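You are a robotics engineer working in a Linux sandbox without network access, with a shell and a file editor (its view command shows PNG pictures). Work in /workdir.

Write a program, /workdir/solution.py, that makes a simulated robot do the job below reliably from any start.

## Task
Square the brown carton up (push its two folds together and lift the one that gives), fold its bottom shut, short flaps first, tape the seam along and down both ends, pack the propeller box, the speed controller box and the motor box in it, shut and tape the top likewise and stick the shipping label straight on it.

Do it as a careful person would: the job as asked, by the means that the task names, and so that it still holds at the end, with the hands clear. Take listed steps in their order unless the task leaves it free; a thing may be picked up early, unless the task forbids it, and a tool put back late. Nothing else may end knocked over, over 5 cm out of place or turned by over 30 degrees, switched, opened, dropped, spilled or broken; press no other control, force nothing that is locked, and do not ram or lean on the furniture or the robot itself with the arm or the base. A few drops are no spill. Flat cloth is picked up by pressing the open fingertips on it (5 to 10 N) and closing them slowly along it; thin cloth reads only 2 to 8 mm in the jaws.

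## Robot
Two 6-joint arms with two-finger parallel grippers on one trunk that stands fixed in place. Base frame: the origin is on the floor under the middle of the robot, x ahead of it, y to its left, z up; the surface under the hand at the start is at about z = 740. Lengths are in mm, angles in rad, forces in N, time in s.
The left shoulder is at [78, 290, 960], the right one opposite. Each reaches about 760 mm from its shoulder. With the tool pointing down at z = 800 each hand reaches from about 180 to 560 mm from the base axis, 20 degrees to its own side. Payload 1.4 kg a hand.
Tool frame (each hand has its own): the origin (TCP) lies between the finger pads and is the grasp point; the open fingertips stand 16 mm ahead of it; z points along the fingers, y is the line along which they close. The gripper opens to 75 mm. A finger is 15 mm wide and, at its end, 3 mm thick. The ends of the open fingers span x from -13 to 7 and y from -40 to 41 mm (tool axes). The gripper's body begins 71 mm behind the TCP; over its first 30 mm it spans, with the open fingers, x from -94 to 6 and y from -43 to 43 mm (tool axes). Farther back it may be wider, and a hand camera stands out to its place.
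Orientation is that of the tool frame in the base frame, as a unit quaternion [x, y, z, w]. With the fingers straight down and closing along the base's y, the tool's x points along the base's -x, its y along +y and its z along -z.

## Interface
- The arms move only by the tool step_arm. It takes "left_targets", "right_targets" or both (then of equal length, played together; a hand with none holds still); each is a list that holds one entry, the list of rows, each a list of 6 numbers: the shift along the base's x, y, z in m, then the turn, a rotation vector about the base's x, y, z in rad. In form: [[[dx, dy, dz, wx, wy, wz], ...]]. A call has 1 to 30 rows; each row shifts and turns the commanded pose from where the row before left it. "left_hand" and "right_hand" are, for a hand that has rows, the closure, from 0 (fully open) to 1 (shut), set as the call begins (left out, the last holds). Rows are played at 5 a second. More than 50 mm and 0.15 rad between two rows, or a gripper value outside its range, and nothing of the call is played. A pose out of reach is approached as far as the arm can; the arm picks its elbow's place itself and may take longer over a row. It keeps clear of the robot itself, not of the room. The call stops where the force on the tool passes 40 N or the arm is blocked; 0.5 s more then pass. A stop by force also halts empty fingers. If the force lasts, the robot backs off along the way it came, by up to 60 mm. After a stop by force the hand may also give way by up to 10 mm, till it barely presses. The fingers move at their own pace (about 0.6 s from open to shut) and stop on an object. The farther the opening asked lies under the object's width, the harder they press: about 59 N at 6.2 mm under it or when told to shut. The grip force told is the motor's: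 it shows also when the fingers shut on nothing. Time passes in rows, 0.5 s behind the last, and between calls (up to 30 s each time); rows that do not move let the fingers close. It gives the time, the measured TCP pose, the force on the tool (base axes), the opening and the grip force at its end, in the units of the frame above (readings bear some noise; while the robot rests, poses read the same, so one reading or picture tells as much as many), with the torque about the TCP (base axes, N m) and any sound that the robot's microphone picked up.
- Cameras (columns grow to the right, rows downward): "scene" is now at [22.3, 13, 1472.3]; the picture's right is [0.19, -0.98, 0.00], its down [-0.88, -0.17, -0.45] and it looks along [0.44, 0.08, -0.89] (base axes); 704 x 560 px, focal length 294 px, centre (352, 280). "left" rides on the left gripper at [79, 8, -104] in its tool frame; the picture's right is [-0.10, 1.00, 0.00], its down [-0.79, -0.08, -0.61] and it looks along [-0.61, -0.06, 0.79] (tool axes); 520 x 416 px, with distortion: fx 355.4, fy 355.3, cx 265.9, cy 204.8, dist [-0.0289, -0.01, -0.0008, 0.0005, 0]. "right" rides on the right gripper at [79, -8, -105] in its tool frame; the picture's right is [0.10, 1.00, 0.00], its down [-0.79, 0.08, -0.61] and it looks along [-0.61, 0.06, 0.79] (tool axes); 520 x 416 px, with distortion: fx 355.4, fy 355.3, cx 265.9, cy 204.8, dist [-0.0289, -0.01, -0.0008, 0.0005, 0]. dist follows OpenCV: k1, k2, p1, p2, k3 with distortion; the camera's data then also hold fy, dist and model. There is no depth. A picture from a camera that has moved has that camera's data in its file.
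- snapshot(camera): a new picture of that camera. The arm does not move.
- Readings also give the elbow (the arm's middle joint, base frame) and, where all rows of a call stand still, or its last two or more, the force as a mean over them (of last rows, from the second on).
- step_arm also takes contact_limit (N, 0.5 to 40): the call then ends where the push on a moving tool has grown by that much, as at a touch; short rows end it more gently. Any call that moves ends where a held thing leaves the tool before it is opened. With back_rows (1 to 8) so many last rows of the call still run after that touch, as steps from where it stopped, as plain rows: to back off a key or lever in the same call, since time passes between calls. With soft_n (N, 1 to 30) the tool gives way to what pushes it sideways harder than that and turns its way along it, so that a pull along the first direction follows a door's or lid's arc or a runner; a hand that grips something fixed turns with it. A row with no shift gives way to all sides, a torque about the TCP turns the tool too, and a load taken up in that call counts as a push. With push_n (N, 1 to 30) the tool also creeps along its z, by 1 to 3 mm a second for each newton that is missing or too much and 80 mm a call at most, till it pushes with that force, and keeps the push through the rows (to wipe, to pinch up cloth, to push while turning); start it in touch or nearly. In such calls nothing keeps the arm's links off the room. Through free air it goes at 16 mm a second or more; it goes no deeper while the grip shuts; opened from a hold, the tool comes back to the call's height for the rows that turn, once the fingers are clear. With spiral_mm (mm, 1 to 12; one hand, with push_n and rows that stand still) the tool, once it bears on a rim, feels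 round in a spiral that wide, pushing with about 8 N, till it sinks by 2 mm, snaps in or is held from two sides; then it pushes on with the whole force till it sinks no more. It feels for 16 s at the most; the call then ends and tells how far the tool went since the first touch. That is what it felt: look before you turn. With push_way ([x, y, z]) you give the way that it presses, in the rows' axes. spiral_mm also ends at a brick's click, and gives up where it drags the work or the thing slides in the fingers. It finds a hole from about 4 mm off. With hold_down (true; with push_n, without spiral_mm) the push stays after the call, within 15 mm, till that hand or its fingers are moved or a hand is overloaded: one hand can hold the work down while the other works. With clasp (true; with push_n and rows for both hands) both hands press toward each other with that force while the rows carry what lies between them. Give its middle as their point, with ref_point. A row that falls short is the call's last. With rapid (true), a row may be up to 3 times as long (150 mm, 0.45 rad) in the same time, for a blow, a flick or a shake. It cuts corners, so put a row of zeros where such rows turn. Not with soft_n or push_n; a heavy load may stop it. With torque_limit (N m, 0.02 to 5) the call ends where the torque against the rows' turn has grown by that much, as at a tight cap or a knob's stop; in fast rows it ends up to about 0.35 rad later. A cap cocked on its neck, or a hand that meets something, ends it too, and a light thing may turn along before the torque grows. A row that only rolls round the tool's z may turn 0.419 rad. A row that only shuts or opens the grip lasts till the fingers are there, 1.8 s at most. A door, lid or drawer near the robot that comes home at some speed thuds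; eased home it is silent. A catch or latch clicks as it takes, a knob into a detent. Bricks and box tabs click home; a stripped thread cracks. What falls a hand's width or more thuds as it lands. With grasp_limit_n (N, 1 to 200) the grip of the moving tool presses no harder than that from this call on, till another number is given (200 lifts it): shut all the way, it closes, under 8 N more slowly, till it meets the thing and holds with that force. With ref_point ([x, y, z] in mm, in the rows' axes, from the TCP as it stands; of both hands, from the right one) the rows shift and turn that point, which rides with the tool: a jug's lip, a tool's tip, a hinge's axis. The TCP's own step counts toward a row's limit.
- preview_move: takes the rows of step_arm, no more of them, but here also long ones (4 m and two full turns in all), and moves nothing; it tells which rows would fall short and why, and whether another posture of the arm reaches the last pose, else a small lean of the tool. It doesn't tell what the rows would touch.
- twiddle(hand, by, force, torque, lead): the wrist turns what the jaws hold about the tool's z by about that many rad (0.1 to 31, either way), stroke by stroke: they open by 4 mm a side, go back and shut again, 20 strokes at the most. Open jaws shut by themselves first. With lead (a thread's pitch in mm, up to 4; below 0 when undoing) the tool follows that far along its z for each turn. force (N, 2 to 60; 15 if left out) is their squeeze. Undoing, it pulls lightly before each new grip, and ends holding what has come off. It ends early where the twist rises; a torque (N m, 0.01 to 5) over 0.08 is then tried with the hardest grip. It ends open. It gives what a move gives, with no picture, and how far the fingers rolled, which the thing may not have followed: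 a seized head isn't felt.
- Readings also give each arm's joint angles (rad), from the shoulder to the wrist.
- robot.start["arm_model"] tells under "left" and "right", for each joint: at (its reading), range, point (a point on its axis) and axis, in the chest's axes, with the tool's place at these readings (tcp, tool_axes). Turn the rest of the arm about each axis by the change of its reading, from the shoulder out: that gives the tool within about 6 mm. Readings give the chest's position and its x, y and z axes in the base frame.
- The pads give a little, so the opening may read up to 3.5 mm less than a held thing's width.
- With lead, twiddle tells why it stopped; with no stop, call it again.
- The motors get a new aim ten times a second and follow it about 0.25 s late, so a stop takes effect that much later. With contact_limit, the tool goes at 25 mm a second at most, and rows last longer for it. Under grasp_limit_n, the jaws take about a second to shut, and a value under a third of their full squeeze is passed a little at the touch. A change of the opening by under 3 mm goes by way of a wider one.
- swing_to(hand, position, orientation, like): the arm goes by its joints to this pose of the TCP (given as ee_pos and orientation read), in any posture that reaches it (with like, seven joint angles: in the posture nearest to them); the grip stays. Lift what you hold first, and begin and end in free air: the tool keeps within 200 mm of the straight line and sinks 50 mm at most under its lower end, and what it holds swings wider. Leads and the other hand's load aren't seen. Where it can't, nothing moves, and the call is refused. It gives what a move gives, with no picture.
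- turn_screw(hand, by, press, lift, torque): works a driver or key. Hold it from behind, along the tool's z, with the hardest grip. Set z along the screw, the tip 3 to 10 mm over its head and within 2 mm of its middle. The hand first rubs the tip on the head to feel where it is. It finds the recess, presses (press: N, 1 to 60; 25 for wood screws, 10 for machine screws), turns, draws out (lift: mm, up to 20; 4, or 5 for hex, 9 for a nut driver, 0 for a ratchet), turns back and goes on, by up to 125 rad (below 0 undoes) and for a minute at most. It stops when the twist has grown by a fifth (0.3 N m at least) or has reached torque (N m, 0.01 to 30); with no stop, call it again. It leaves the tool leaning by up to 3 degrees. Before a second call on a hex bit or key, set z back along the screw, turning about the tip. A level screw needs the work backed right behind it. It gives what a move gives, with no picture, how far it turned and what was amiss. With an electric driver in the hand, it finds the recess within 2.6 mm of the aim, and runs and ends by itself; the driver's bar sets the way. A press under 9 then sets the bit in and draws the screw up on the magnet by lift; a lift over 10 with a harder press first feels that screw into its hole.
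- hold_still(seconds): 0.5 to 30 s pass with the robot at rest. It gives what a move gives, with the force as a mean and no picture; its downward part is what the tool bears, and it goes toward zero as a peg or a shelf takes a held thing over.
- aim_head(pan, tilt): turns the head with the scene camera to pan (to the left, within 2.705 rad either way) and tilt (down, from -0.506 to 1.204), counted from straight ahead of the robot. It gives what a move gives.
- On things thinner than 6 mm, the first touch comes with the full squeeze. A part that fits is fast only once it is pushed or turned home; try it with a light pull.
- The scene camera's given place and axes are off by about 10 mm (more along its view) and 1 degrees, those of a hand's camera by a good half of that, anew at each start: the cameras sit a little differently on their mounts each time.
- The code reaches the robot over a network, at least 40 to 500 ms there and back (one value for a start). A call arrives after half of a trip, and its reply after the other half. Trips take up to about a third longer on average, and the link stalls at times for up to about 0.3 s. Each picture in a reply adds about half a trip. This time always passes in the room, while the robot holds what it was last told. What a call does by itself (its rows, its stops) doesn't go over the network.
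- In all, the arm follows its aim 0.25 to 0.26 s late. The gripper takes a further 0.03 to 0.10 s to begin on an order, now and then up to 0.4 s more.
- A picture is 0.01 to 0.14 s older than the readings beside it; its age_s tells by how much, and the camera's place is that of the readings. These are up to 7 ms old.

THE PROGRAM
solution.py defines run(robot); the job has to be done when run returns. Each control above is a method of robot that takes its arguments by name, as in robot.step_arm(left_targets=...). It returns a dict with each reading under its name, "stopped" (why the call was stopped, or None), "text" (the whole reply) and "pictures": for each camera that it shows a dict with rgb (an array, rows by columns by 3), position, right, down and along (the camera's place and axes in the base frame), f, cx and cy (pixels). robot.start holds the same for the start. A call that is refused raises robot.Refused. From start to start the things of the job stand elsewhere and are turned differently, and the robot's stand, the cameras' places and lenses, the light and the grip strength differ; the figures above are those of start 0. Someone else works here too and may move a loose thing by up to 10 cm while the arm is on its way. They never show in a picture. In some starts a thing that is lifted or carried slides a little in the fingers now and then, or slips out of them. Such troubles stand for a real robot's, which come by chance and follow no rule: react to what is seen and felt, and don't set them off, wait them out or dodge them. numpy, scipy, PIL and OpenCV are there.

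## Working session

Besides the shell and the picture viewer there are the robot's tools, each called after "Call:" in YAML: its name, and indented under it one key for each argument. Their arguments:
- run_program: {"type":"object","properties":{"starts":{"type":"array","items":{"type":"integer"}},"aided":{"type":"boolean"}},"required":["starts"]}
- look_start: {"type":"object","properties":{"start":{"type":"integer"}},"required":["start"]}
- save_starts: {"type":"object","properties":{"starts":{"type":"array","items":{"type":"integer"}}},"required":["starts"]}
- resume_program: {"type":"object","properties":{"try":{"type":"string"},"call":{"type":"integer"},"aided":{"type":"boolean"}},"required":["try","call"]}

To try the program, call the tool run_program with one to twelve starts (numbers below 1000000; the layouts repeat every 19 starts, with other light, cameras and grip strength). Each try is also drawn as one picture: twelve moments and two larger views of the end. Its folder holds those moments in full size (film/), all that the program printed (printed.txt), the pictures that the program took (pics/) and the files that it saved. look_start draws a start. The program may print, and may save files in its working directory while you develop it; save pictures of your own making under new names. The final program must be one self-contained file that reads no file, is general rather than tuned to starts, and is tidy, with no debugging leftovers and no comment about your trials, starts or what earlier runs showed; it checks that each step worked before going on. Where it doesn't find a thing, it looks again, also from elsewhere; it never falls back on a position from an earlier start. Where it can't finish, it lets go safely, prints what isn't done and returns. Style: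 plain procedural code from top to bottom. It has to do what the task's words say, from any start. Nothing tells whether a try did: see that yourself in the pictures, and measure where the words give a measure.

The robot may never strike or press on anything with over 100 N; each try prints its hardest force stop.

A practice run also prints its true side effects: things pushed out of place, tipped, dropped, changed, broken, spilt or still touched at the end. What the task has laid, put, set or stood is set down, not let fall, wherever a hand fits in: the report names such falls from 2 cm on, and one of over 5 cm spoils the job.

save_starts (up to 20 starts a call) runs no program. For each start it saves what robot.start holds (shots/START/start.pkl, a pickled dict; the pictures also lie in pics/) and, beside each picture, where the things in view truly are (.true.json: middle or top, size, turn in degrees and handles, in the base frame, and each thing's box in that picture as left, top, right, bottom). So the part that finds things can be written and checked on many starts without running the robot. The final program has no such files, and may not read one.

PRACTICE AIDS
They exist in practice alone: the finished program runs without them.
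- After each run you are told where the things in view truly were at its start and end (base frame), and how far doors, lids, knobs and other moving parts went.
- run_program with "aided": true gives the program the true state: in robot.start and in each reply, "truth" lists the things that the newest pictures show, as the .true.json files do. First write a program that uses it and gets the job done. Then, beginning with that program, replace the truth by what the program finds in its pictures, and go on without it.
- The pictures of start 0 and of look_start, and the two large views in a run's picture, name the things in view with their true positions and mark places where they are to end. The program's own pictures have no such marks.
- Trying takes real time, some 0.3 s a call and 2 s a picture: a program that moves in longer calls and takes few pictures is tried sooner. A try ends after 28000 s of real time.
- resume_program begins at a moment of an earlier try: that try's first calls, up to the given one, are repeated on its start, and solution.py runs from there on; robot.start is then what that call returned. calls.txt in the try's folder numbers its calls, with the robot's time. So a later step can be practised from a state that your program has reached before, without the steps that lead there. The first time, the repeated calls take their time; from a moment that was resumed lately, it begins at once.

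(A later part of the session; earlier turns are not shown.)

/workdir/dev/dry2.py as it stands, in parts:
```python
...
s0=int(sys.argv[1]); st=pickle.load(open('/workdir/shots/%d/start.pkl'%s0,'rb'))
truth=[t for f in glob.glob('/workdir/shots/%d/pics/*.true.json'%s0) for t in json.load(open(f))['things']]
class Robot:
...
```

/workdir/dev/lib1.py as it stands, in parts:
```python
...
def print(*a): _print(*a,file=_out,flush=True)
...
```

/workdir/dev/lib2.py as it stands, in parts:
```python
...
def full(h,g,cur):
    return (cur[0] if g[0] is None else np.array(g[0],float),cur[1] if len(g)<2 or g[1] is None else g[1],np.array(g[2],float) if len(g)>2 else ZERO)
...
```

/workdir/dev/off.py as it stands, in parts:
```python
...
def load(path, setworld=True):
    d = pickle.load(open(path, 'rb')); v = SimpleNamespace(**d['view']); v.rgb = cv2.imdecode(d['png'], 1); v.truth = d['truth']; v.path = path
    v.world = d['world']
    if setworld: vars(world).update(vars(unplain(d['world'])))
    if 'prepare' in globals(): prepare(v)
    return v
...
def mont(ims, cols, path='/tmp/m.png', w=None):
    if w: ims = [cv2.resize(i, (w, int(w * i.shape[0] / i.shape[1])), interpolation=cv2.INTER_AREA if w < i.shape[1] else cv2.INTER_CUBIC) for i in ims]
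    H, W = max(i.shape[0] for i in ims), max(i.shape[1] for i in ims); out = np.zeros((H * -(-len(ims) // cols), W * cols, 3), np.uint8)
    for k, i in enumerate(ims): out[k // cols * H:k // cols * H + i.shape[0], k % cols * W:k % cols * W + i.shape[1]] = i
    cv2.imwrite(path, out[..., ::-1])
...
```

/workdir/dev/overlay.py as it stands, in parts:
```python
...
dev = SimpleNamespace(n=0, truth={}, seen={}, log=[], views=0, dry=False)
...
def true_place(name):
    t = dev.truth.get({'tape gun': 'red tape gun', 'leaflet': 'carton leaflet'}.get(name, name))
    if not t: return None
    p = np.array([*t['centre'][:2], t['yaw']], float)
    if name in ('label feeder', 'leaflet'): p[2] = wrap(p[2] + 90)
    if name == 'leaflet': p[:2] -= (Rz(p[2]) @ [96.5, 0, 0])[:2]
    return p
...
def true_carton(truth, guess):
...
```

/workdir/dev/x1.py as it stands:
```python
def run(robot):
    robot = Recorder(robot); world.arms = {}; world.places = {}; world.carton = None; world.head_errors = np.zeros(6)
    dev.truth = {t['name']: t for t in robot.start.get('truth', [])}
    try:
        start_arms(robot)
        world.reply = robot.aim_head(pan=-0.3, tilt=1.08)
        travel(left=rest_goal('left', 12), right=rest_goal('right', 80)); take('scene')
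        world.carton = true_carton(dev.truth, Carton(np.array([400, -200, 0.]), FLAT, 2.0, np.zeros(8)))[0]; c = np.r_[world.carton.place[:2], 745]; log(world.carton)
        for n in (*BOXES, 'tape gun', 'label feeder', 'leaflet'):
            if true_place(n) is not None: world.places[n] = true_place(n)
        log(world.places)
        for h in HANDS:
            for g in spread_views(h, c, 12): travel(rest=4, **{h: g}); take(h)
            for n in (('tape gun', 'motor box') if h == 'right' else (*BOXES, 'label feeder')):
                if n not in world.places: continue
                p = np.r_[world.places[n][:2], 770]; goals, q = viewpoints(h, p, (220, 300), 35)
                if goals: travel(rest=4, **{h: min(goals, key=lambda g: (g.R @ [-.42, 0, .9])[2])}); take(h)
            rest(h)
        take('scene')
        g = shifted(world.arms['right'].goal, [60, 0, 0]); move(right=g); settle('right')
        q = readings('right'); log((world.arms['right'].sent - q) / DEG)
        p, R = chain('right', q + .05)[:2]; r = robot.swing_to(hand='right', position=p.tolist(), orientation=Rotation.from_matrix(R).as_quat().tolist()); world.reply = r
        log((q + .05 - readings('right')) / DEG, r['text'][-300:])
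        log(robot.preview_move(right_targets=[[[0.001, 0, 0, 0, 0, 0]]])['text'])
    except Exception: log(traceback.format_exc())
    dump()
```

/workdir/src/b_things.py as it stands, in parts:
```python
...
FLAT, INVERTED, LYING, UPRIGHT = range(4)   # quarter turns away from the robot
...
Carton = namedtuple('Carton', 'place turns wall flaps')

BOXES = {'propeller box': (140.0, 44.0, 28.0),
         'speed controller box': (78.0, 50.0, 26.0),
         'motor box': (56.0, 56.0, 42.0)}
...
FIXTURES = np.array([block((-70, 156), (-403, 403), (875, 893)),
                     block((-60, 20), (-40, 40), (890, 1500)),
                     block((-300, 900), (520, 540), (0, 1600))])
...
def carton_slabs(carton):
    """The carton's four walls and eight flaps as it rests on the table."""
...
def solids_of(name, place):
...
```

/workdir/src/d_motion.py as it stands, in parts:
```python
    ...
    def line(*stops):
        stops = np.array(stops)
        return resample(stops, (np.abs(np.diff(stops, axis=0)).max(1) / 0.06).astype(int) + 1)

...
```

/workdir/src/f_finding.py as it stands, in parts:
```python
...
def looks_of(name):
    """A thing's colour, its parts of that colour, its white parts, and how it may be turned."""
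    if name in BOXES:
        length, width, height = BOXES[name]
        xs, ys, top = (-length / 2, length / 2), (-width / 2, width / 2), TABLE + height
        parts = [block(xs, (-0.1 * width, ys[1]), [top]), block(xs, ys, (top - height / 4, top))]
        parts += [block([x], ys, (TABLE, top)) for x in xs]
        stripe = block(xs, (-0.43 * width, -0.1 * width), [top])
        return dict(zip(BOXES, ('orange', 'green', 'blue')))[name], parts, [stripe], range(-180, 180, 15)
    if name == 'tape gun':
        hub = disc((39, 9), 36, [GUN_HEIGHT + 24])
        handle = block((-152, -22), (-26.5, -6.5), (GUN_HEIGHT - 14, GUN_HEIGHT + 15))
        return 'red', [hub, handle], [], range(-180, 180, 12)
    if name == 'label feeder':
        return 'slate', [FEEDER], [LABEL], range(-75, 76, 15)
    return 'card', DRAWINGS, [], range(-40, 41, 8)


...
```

```bash
cd /workdir; grep -n "^def " dev/lib2.py; sed -n '/^def sidetool/,$p' dev/lib2.py | head -150; echo ------; cat dev/e24.py; echo -----; cat dev/e23.py
```

```text
5:def log(*a): print(*a,file=_out,flush=True)
9:def rv(R): return Rot.from_matrix(R).as_rotvec()
10:def rm(w): return Rot.from_rotvec(w).as_matrix()
11:def frame(z,x=None,y=None):
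16:def torque(h,q,point,F):
18:def grav(h,q):
23:def truefk(h,q,F=ZERO):
28:def solve(h,p,R,F=ZERO):
33:def joints(h): return q6(S.r[h+'_joint angles'])
34:def where(h):
36:def init(robot,start=0):
43:def save(): 
46:def restore(path,n):
48:def resync(h):
50:def ref(h,point):
52:def call(name,**kw):
61:def felt(h):
65:def show(h,tag=''):
68:def command(h,q,F):
71:def play(paths,tag='',quiet=False,still=1,jstep=9,**kw):
97:def full(h,g,cur):
99:def go(step=30,astep=0.11,fstep=2.,**kw):
114:def jgo(step=40,astep=0.13,**kw):
123:def grip(h,c,n=4,**kw): return play({h:[(S.qd[h],S.goal[h][2])]},still=n,tag='grip',**{h+'_hand':c},**kw)
124:def snap(cam,name=None):
131:def tr(*keys):
139:def truecam(h,c):
145:def snap(cam,name=None):
156:def aimcam(h,target,look,dist,x):
160:def aimcam(h,target,look,dist):
168:def gunpose():
170:def upright(lam,yaw=0): return Rz(yaw*DEG)@Rx(-lam*DEG)@np.array([[0,0,-1],[0,-1,0],[-1,0,0.]]).T
171:def others():
173:def park_gun():
179:def take_gun(kap=10,mass=.35):
186:def guncheck():
189:def RL(a): return Rx(-a*DEG)@DOWN
190:def RR(a): return Rx(a*DEG)@DOWN
191:def lean(yaw,pitch,roll=0): return Rz(yaw*DEG)@Ry(-pitch*DEG)@Rz(roll*DEG)@DOWN
192:def T(n): return S.truth.get('brown carton '+n if n else 'brown carton')
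193:def look(n=None,*keys):
195:def down(z=-1): return np.array([0,0,z*1.])
199:def believe(p=None,R=None,wall=None,flaps=None):
206:def see(name=None,cams=('scene',)):
221:def begin(robot,path=None,n=0):
224:def arc(k,t,r,s,off=1.8):
230:def yawof(R):
232:def sidetool(h,yaw,th,lam,flip):
235:def turn(c1,yaw1,off,lift,F=6,name='t'):
253:def tips():
260:def onflap(k,t,r,s,R,f=0,back=0,w=0):
262:def endtool(h,yaw,lam,pitch,flip=-1):
265:def tool(yaw,pitch,lat=0,roll=0): return Rz(yaw*DEG)@Ry(-pitch*DEG)@Rx(lat*DEG)@Rz(roll*DEG)@DOWN
266:def pinchfold(k,top,back,name='p'):
274:def axes():
276:def holdflaps(s=65,lam=50,flip=-1,F=14,ks=(0,2)):
284:def lowest(p,R):
286:def pinch(k,R,name=None):
290:def pinchturn(k,c1,yaw1,name='u',lam=74):
def sidetool(h,yaw,th,lam,flip):
    n=np.array([0,SIDE[h]*1.,0]); d=Ry(-th*DEG)@-UP; z=d*np.cos(lam*DEG)+n*np.sin(lam*DEG); x=(n*np.cos(lam*DEG)-d*np.sin(lam*DEG))*flip
    return Rz(yaw*DEG)@np.c_[x,np.cross(z,x),z]
def turn(c1,yaw1,off,lift,F=6,name='t'):
    """quarter turn about +y; off: grip point from the middle (x ahead, z up) before the turn"""
    m=S.mem; c0,R0=m['p'].copy(),m['R']; y0=yawof(R0); ref('left',np.array([-8,0,16.])); ref('right',np.array([-8,0,16.])); c1=np.array(c1,float)
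    def body(t,dz=0):
        u=np.clip(t/90,0,1); yaw=y0+(yaw1-y0)*u*u; c=c0+(c1-c0)*u; c[2]=np.interp(t,[0,10,30,50,75,90],[c0[2],*lift,c1[2]])+dz
        return c,yaw,Rz(yaw*DEG)@Ry(t*DEG)
    def pose(h,t,out=0,f=0,dz=0,fz=0):
        c,yaw,Q=body(t,dz); n=Q[:,1]*SIDE[h]
        R=sidetool(h,yaw,56-t*.85,50,-1) if h=='right' else sidetool(h,yaw,67-t,50,-1)
        return c+Q@[off[0],0,off[1]]-(108.6+out)*n,R,f*n+fz*UP
    def both(*a,**k): return {h:pose(h,*a,**k) for h in HANDS}
    def bel(t): c,yaw,Q=body(t); believe(p=c,R=Q@Rz(-y0*DEG)@R0)
    jgo(**both(0,45,dz=70),left_hand=.3,right_hand=.3); go(**both(0,12),step=20,still=2)
    go(**both(0,0,1),step=4,still=2); go(**both(0,0,F),still=2); see(name+'0'); tips()
    for a,b in ((0,30),(30,60),(60,90)):
        bel(b); go(**{h:[pose(h,t,0,F,dz=8*(t>0),fz=.4) for t in range(a+10,b+1,10)] for h in HANDS},step=12,astep=.06,jstep=.03,still=1,quiet=True); see(name+str(b)); tips()
    go(**both(90,0,F,fz=-1),step=4,still=2); see(); go(**both(90,0,0)); go(**both(90,15),step=6); see(name+'e')

def tips():
    m=S.mem; o=[]
    for h in HANDS:
        p,R=where(h); V=carton(m['p'],m['R'],m['wall'])[3 if h=='left' else 1]; d,u,n=[(V[i]-V[0])/np.linalg.norm(V[i]-V[0]) for i in (4,2,1)]; c=(V[1]+V[7])/2
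        for s in (1,-1): o.append(np.array([d,u,n])@(p+R[:,1]*s*(S.r[h+'_width']/2+1.5)-c))
    log('      tips',*o)
MID=np.array([-.5,0,16.])
def onflap(k,t,r,s,R,f=0,back=0,w=0):
    p,n=arc(k,t,r,s); return p-n*(7.5*abs(R[:,0]@n)+(3+w/2)*abs(R[:,1]@n)+back),R,f*n
def endtool(h,yaw,lam,pitch,flip=-1):
    """leans outward by lam over the end of the carton; flip -1: camera outward"""
    return sidetool(h,yaw,pitch,lam,flip)
def tool(yaw,pitch,lat=0,roll=0): return Rz(yaw*DEG)@Ry(-pitch*DEG)@Rx(lat*DEG)@Rz(roll*DEG)@DOWN
def pinchfold(k,top,back,name='p'):
    m=S.mem; ref('left',ZERO); t0=m['flaps'][k]; near=arc(k,0,0,0)[0][0]<m['p'][0]; yaw=yawof(m['R']); c=arc(k,0,0,10)[0][1]>arc(k,0,0,0)[0][1]
    def at(t,f=0,out=0,tq=0):
        R=sidetool('left',yaw,-t if near else t,74,-1); return arc(k,t,50,85 if c else -85,0)[0]-out*R[:,2],R,-f*UP
    jgo(left=at(t0,0,75),left_hand=.55); go(left=at(t0),step=10,still=2); see(name+'0'); grip('left',1); go(left=at(t0,9))
    for a,b in ((t0,20),(20,40),(40,top)):
        believe(flaps={k:b}); go(left=[at(t,9) for t in np.linspace(a,b,4)[1:]],astep=.04,still=2); see(name+'%d'%b)
    believe(flaps={k:back}); go(left=[at(t,f) for t,f in zip(np.linspace(top,back,4)[1:],(6,3,1))],astep=.06); grip('left',.7); go(left=at(back,0,70),step=10); see(name+'e')
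def axes():
    m=S.mem; yaw=yawof(m['R']); return m['p'].copy(),yaw,Rz(yaw*DEG)[:,0],Rz(yaw*DEG)[:,1]
def holdflaps(s=65,lam=50,flip=-1,F=14,ks=(0,2)):
    m=S.mem; c,yaw,W,L=axes(); ref('left',MID); R=sidetool('left',yaw,0,lam,flip); z0=c[2]+48+7.5*np.sin(lam*DEG)
    def at(t,dz=0,f=0): return np.r_[(c+s*L)[:2],z0+55*np.cos(t*DEG)+1.8*np.sin(t*DEG)+dz],R,-f*UP
    jgo(left=at(36,60),left_hand=0); go(left=at(36,3),step=10,still=2); see('h0')
    for t in (45,55,65,75,90):
        believe(flaps={k:t for k in ks}); g=71.8-55*np.sin(t*DEG)+1.8*np.cos(t*DEG)
        go(left=at(t,0,F*np.sin(t*DEG)),left_hand=float(1-2*g/75),step=6,still=2); see('h%d'%t)

def lowest(p,R):
    m=S.mem; return carton(p,R,m['wall'],m['flaps'])[...,2].min()
def pinch(k,R,name=None):
    m=S.mem; ref('left',ZERO); t=m['flaps'][k]; c=arc(k,0,0,10)[0][1]>arc(k,0,0,0)[0][1]; p=arc(k,t,50,85 if c else -85,0)[0]
    jgo(left=(p-75*R[:,2],R),left_hand=.5); go(left=(p,R),step=10,still=2); grip('left',1); see(name)
    return m['R'].T@(p-m['p']),m['R'].T@R
def pinchturn(k,c1,yaw1,name='u',lam=74):
    m=S.mem; c0,R0=m['p'].copy(),m['R']; y0=yawof(R0); a,B=pinch(k,sidetool('left',y0,90,lam,-1),name+'0'); S.load['left']=(.085,B.T@-a)
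    def body(t,gap):
        u=t/90; R=Rz((y0+(yaw1-y0)*u)*DEG)@Ry(t*DEG)@Rz(-y0*DEG)@R0; p=np.r_[c0[:2]+(np.array(c1)-c0[:2])*u,0]; p[2]=740+gap-lowest(p,R); return p,R
    def at(t,gap): p,R=body(t,gap); return p+R@a,R@B
    go(left=at(0,20),step=8,still=2); see(name+'1')
    for t0 in (0,30,60):
        believe(*body(t0+30,20)); go(left=[at(t0+t,20) for t in (10,20,30)],step=15,astep=.07,jstep=.08); see(name+'%d'%(t0+30))
    believe(*body(90,0)); go(left=at(90,-3),step=5,still=2); S.load['left']=(0,ZERO); go(left=at(90,-1),still=1); see(); grip('left',.6)
    p,R,F=S.goal['left']; go(left=(p-70*R[:,2],),step=10); see(name+'e')
------
def slide(k,c1,yaw1):
    m=S.mem; c0,R0=m['p'].copy(),m['R']; y0=yawof(R0); t=m['flaps'][k]; a,B=pinch(k,sidetool('left',y0,-t,74,-1),'s0')
    def body(u): return np.r_[c0[:2]+(np.array(c1)-c0[:2])*u,c0[2]],Rz((yaw1-y0)*u*DEG)@R0
    believe(*body(1)); go(left=[(body(u)[0]+body(u)[1]@a+[0,0,2],body(u)[1]@B) for u in np.linspace(0,1,5)[1:]],step=10,astep=.05,still=3); grip('left',.6)
    p,R,F=S.goal['left']; go(left=(p-70*R[:,2],),step=10); see('s1')
def run(robot):
    begin(robot,'039',16); m=S.mem
    holdflaps(lam=42,F=11.5); c,yaw,W,L=axes(); top=c[2]+49.8; B=np.zeros(3)
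    def g(s,z,l,f=ZERO): return np.r_[(c+s*L)[:2],top+z]+B,upright(l,yaw)@S.Rg,f
    def loc():
        p,R=where('right'); log('      at s %.1f w %.1f z %.1f'%((p-c)@L,(p-c)@W,p[2]-top)); return np.array([(p-c)@L,(p-c)@W,p[2]-top])
    def land(s,z,l,f=ZERO,use=(1,1,1)):
        for i in range(3):
            e=(np.array([s,0,z])-loc())*use
            if np.abs(e).max()<2 or DRY: break
            B[:]+=.8*(e[0]*L+e[1]*W+e[2]*UP); go(right=g(s,z,l,f),still=3,quiet=True)
    go(right=(S.goal['right'][0]+[0,0,40],)); jgo(right=g(-145,10,-15)); go(right=g(-135,-50,-25),step=12,still=3); land(-135,-50,-25); see('a'); guncheck()
    go(right=g(-118,-50,-25),step=5,still=1)
    p,R,F=S.goal['left']; go(left=[(p,R,F),(p,R,F-2.5*L)],right=[g(-117,-50,-25,2*L),g(-117,-50,-25,5.5*L)],still=3); loc()
    go(right=g(-117,-6,-25,5.5*L),step=5,still=2); loc()
    go(left=(p,R,F),right=[g(-117,-6,-25,1*L),g(-117,4,-22),g(-112,12,-18),g(-96,12,-12)],step=4,still=2); land(-96,11,-12)
    go(right=[g(-96,10,-12,-2*UP+.5*L),g(-96,10,-12,-7*UP+L)],still=3); loc(); see('a1')
    for s,l in ((-70,-5),(-40,0)):
        go(right=g(s,10,l,-7*UP+L),step=5,still=2); loc()
    see('a2')
    p,R,F=S.goal['left']; go(left=(p,R,ZERO),still=2); go(left=(p+[0,0,25],),step=5,still=3); see('a3')
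    R=tool(yaw-140,60,0,0); ref('left',np.array([-8,0,16.])); p=np.r_[(c+60*L+58*W)[:2],top]
    go(left=(S.goal['left'][0]+[0,40,40],)); jgo(left=(p+[0,0,40],R),left_hand=1); go(left=(p+[0,0,1],),step=8,still=2); go(left=(p,R,-11*UP),still=2); see('a4')
    for s,l in ((-10,8),(30,20),(60,35),(88,50)):
        go(right=g(s,10,l,-7*UP+L*(s<80)),step=5,astep=.05,still=2); loc()
    see('a5'); B[:]=0
    go(right=[g(92,10,52,-1*UP),g(112,14,55),g(123,6,56),g(123,-10,56)],step=4,still=2); land(120,-10,56)
    p,R,F=S.goal['left']; go(left=[(p,R,F),(p,R,F+2.5*L)],right=[g(117,-10,56,-2*L-.5*UP),g(117,-10,56,-5.5*L-UP)],still=3); loc(); see('a6')
    for z in (-20,-35,-50):
        go(right=g(117,z,56,-5.5*L-.5*UP),step=5,still=2); loc(); see('b%d'%-z)
    for l in (48,40,32):
        go(right=g(117,-50,l,-4*L),astep=.04,still=2); loc()
    go(left=(p,R,F),right=[g(120,-50,35),g(150,-30,45),g(160,30,45)],step=8); see('c')
-----
def lab(tag):
    snap('right',tag); t=S.truth.get('shipping label'); log('    L:',tag,t and {k:v for k,v in t.items() if k not in('box','name')})
def run(robot):
    begin(robot,'025',15); m=S.mem
    jgo(right=([400,-400,1000],lean(0,30)))
    E=np.array([0,0,16.]); ref('left',E); ref('right',ZERO); R=tool(0,60,0,90)
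    jgo(left=([385,150,880],R),right=aimcam('right',[440,150,815],[.1,.75,-.6],330),left_hand=.6)
    go(left=[([400,150,817],),([434,150,817],)],step=8,still=3); lab('a0'); snap('left','l0')
    grip('left',1); lab('a1')
    go(left=([430,150,830],),step=4,still=2); lab('a2')
    go(left=([420,150,855],),step=6,still=2); lab('a3')
    go(left=([405,150,885],),step=6,still=2); lab('a4')
    go(left=([385,150,920],),step=6,still=2); lab('a5'); snap('left','l1')
    c,yaw,W,L=axes(); top=c[2]+73.6; R=tool(yaw-90,60,0,90); p=np.r_[(c+35*L)[:2],top]
    jgo(right=aimcam('right',np.r_[c[:2],top+20],[.35,.6,-.6],300))
    go(left=([385,100,990],)); jgo(left=(p+[0,0,90],R),still=3); lab('b0'); snap('left','l2')
    go(left=(p+[0,0,45],),step=8,still=2); lab('b1')
    go(left=(p+[0,0,25],),step=5,still=2); lab('b2')
    go(left=(p+[0,0,6],),step=5,still=2); lab('b3'); snap('left','l3')
    ref('right',MID); R2=tool(yaw+60,25,0,0); q=np.r_[(c-25*L)[:2],top+3]
    jgo(right=(q+[0,0,40],R2),right_hand=1); lab('c0'); go(right=(q,),step=8,still=2); go(right=(q,R2,-5*UP),still=3); lab('c1')
    go(left=(p+[0,0,12],),left_hand=.8,still=3); lab('c2')
    go(left=(p+[0,0,12]+25*L,),step=4,still=2); lab('c3')
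    go(left=(p+[0,0,40]+60*L,),step=8,still=2); lab('c4'); snap('left','l4')
    go(right=(q+50*L,R2,-5*UP),step=6,still=2); lab('c5'); go(right=(q+50*L,)); go(right=(q+[0,0,70],),step=8,still=2); lab('c6')
```

```bash
cd /workdir; ls shots | wc -l; ls shots | tr '\n' ' '; cat > dev/top.py <<'E'
"""top-down maps; exec after off.py"""
import json
def layout(s):
    truth = {t['name']: t for f in sorted(glob.glob('/workdir/shots/%d/pics/*.true.json' % s)) for t in json.load(open(f))['things']}
    dev.truth = truth
    places = {n: true_place(n) for n in (*BOXES, 'tape gun', 'label feeder', 'leaflet')}
    c = true_carton(truth, Carton(np.array([400, -200, 0.]), FLAT, 2.0, np.zeros(8)))[0]
    return places, c
COL = {'propeller box': (255, 140, 0), 'speed controller box': (0, 170, 60), 'motor box': (40, 80, 255), 'tape gun': (230, 0, 0), 'label feeder': (90, 90, 120), 'leaflet': (170, 170, 170)}
def topmap(places, carton, spheres=(), title='', k=.36):
    im = np.full((int(830 * k), int(1300 * k), 3), 255, np.uint8)
    def uv(P): P = np.asarray(P); return np.stack([(520 - P[..., 1]) * k, (900 - P[..., 0]) * k], -1)
    def poly(P, c, fill=True):
        h = cv2.convexHull((16 * uv(P)).astype(np.int32))
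        cv2.fillConvexPoly(im, h, c, cv2.LINE_AA, 4) if fill else cv2.polylines(im, [h], True, c, 1, cv2.LINE_AA, 4)
    for x in range(200, 900, 100): cv2.line(im, (0, int((900 - x) * k)), (im.shape[1], int((900 - x) * k)), (225, 225, 225) if x != 400 else (170, 200, 255))
    for y in range(-700, 600, 100): cv2.line(im, (int((520 - y) * k), 0), (int((520 - y) * k), im.shape[0]), (225, 225, 225) if y else (170, 200, 255))
    poly(FIXTURES[0], (60, 60, 60))
    for n, p in places.items():
        if p is not None:
            for s in solids_of(n, p): poly(s, COL[n])
    if carton:
        for s in carton_slabs(carton): poly(s, (150, 110, 50), False)
    for S in spheres:
        for s in S: cv2.circle(im, tuple(int(v) for v in uv(s[:3])), int(s[3] * k), (0, 0, 0) if s[2] < 860 else (190, 190, 255), 1)
    cv2.putText(im, title, (3, 14), 0, .5, (0, 0, 0)); cv2.rectangle(im, (0, 0), (im.shape[1] - 1, im.shape[0] - 1), (0, 0, 0))
    return im
E
python3 - <<'E'
exec(open('/workdir/dev/off.py').read()); exec(open('/workdir/dev/top.py').read())
ims=[]
for s in range(19):
    p,c=layout(s); ims.append(topmap(p,c,title=str(s))); print(s,[k for k,v in p.items() if v is None], c and c.place)
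mont(ims,4)
E
```

```text
19
0 1 10 11 12 13 14 15 16 17 18 2 3 4 5 6 7 8 9 0 ['tape gun'] [ 365. -150.    0.]
1 ['leaflet'] [ 492.  -210.2   -3.3]
2 [] [ 440. -221.   -0.]
3 ['tape gun'] [ 389.9 -251.1    0.5]
4 [] [ 345.8 -271.2   25.7]
5 ['leaflet'] [ 444.2 -201.6  -29.8]
6 ['tape gun'] [ 366.8 -179.7   39.9]
7 ['leaflet'] [ 365. -300.    0.]
8 ['tape gun', 'leaflet'] [ 388.9 -132.    28.2]
9 ['tape gun', 'leaflet'] [ 331.6 -268.1  -25.1]
10 ['leaflet'] [ 337.6 -285.3   -7.3]
11 ['tape gun', 'leaflet'] [ 487.5 -193.9    4.3]
12 ['leaflet'] [ 397.4 -257.3   17.9]
13 ['tape gun'] [ 365. -250.   -0.]
14 ['label feeder', 'leaflet'] [ 452.6 -341.9   16. ]
15 ['leaflet'] [ 465. -250.   -0.]
16 ['tape gun'] [ 462.7 -281.4  -18.9]
17 ['leaflet'] [ 433.6 -106.9   -2.9]
18 ['tape gun', 'leaflet'] [ 450.1 -270.1   -9.1]
```

```bash
cd /workdir; cat dev/maps.py | head -30; ls runs | tr '\n' ' '; ls runs/042_start1; ls pics | head; cat runs/042_start1/printed.txt | head
```

```text
import sys; sys.path.insert(0,'/workdir/dev')
from viz import *
ims=[]
s=0.33
for st in range(19):
    c=load(f'shots/{st}/pics/000_scene.png')
    im=ortho(c,740,50,900,-850,550,s,0)
    T={}
    for cam in ('scene','left','right'):
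        for t in json.load(open(f'shots/{st}/pics/000_{cam}.true.json'))['things']: T[t['name']]=t
    px=lambda p:(int((550-p[1])*s),int((900-p[0])*s))
    row=[]
    for n,t in T.items():
        if 'size' not in t or 'inside' in n: continue
        a=np.radians(t['yaw']); u=np.array([np.cos(a),np.sin(a)]); v=np.array([-u[1],u[0]]); c0=np.array(t['centre'][:2]); L,W=t['size'][:2]
        if n=='brown carton': c0=c0+70*u; L,W=350,238
        cv2.polylines(im,[np.array([px(c0+i*L/2*u+j*W/2*v) for i,j in((1,1),(1,-1),(-1,-1),(-1,1))])],True,(0,255,0),1)
        if any(k in n for k in('carton','feeder','gun')): row.append('%s(%d,%d,%d)'%(n.split()[-1][:4],*c0,t['yaw']))
    for h in(300,-300): cv2.circle(im,px((60,h)),int(525*s),(255,0,0),1)
    for x in(200,400,600): im[px((x,0))[1],::5]=(0,255,255)
    for y in(-400,-200,0,200): im[::5,px((0,y))[0]]=(0,255,255)
    cv2.putText(im,str(st),(3,14),0,0.5,(0,0,255),2); ims.append(im); print(st,*sorted(row))
ims.append(ims[0]*0)
cv2.imwrite('/tmp/maps.png',np.vstack([np.hstack(ims[i:i+4]) for i in range(0,20,4)]))
002_start0 003_start0 004_start0 005_start0 006_start0 006_start1 006_start5 007_start0 007_start1 008_start0 009_start0 010_start0 011_start0 012_start0 013_start0 014_start0 015_start0 016_start0 017_start0 018_start0 019_start0 020_start0 021_start0 022_start0 023_start0 024_start0 025_start0 026_start0 027_start0 028_start0 029_start0 030_start0 031_start0 032_start0 033_start0 034_start0 035_start0 036_start0 037_start0 038_start0 039_start0 040_start0 041_start0 042_start1 042_start12 042_start14 042_start18 042_start2 042_start4 042_start6 042_start9 calls.txt
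film
film.png
log.pkl
out.txt
pics
printed.txt
solution.py
views
```

```bash
cd /workdir; python3 dev/maps.py > /dev/null; python3 -c "
import cv2; im=cv2.imread('/tmp/maps.png'); print(im.shape)"
```

```text
(1405, 1848, 3)
```

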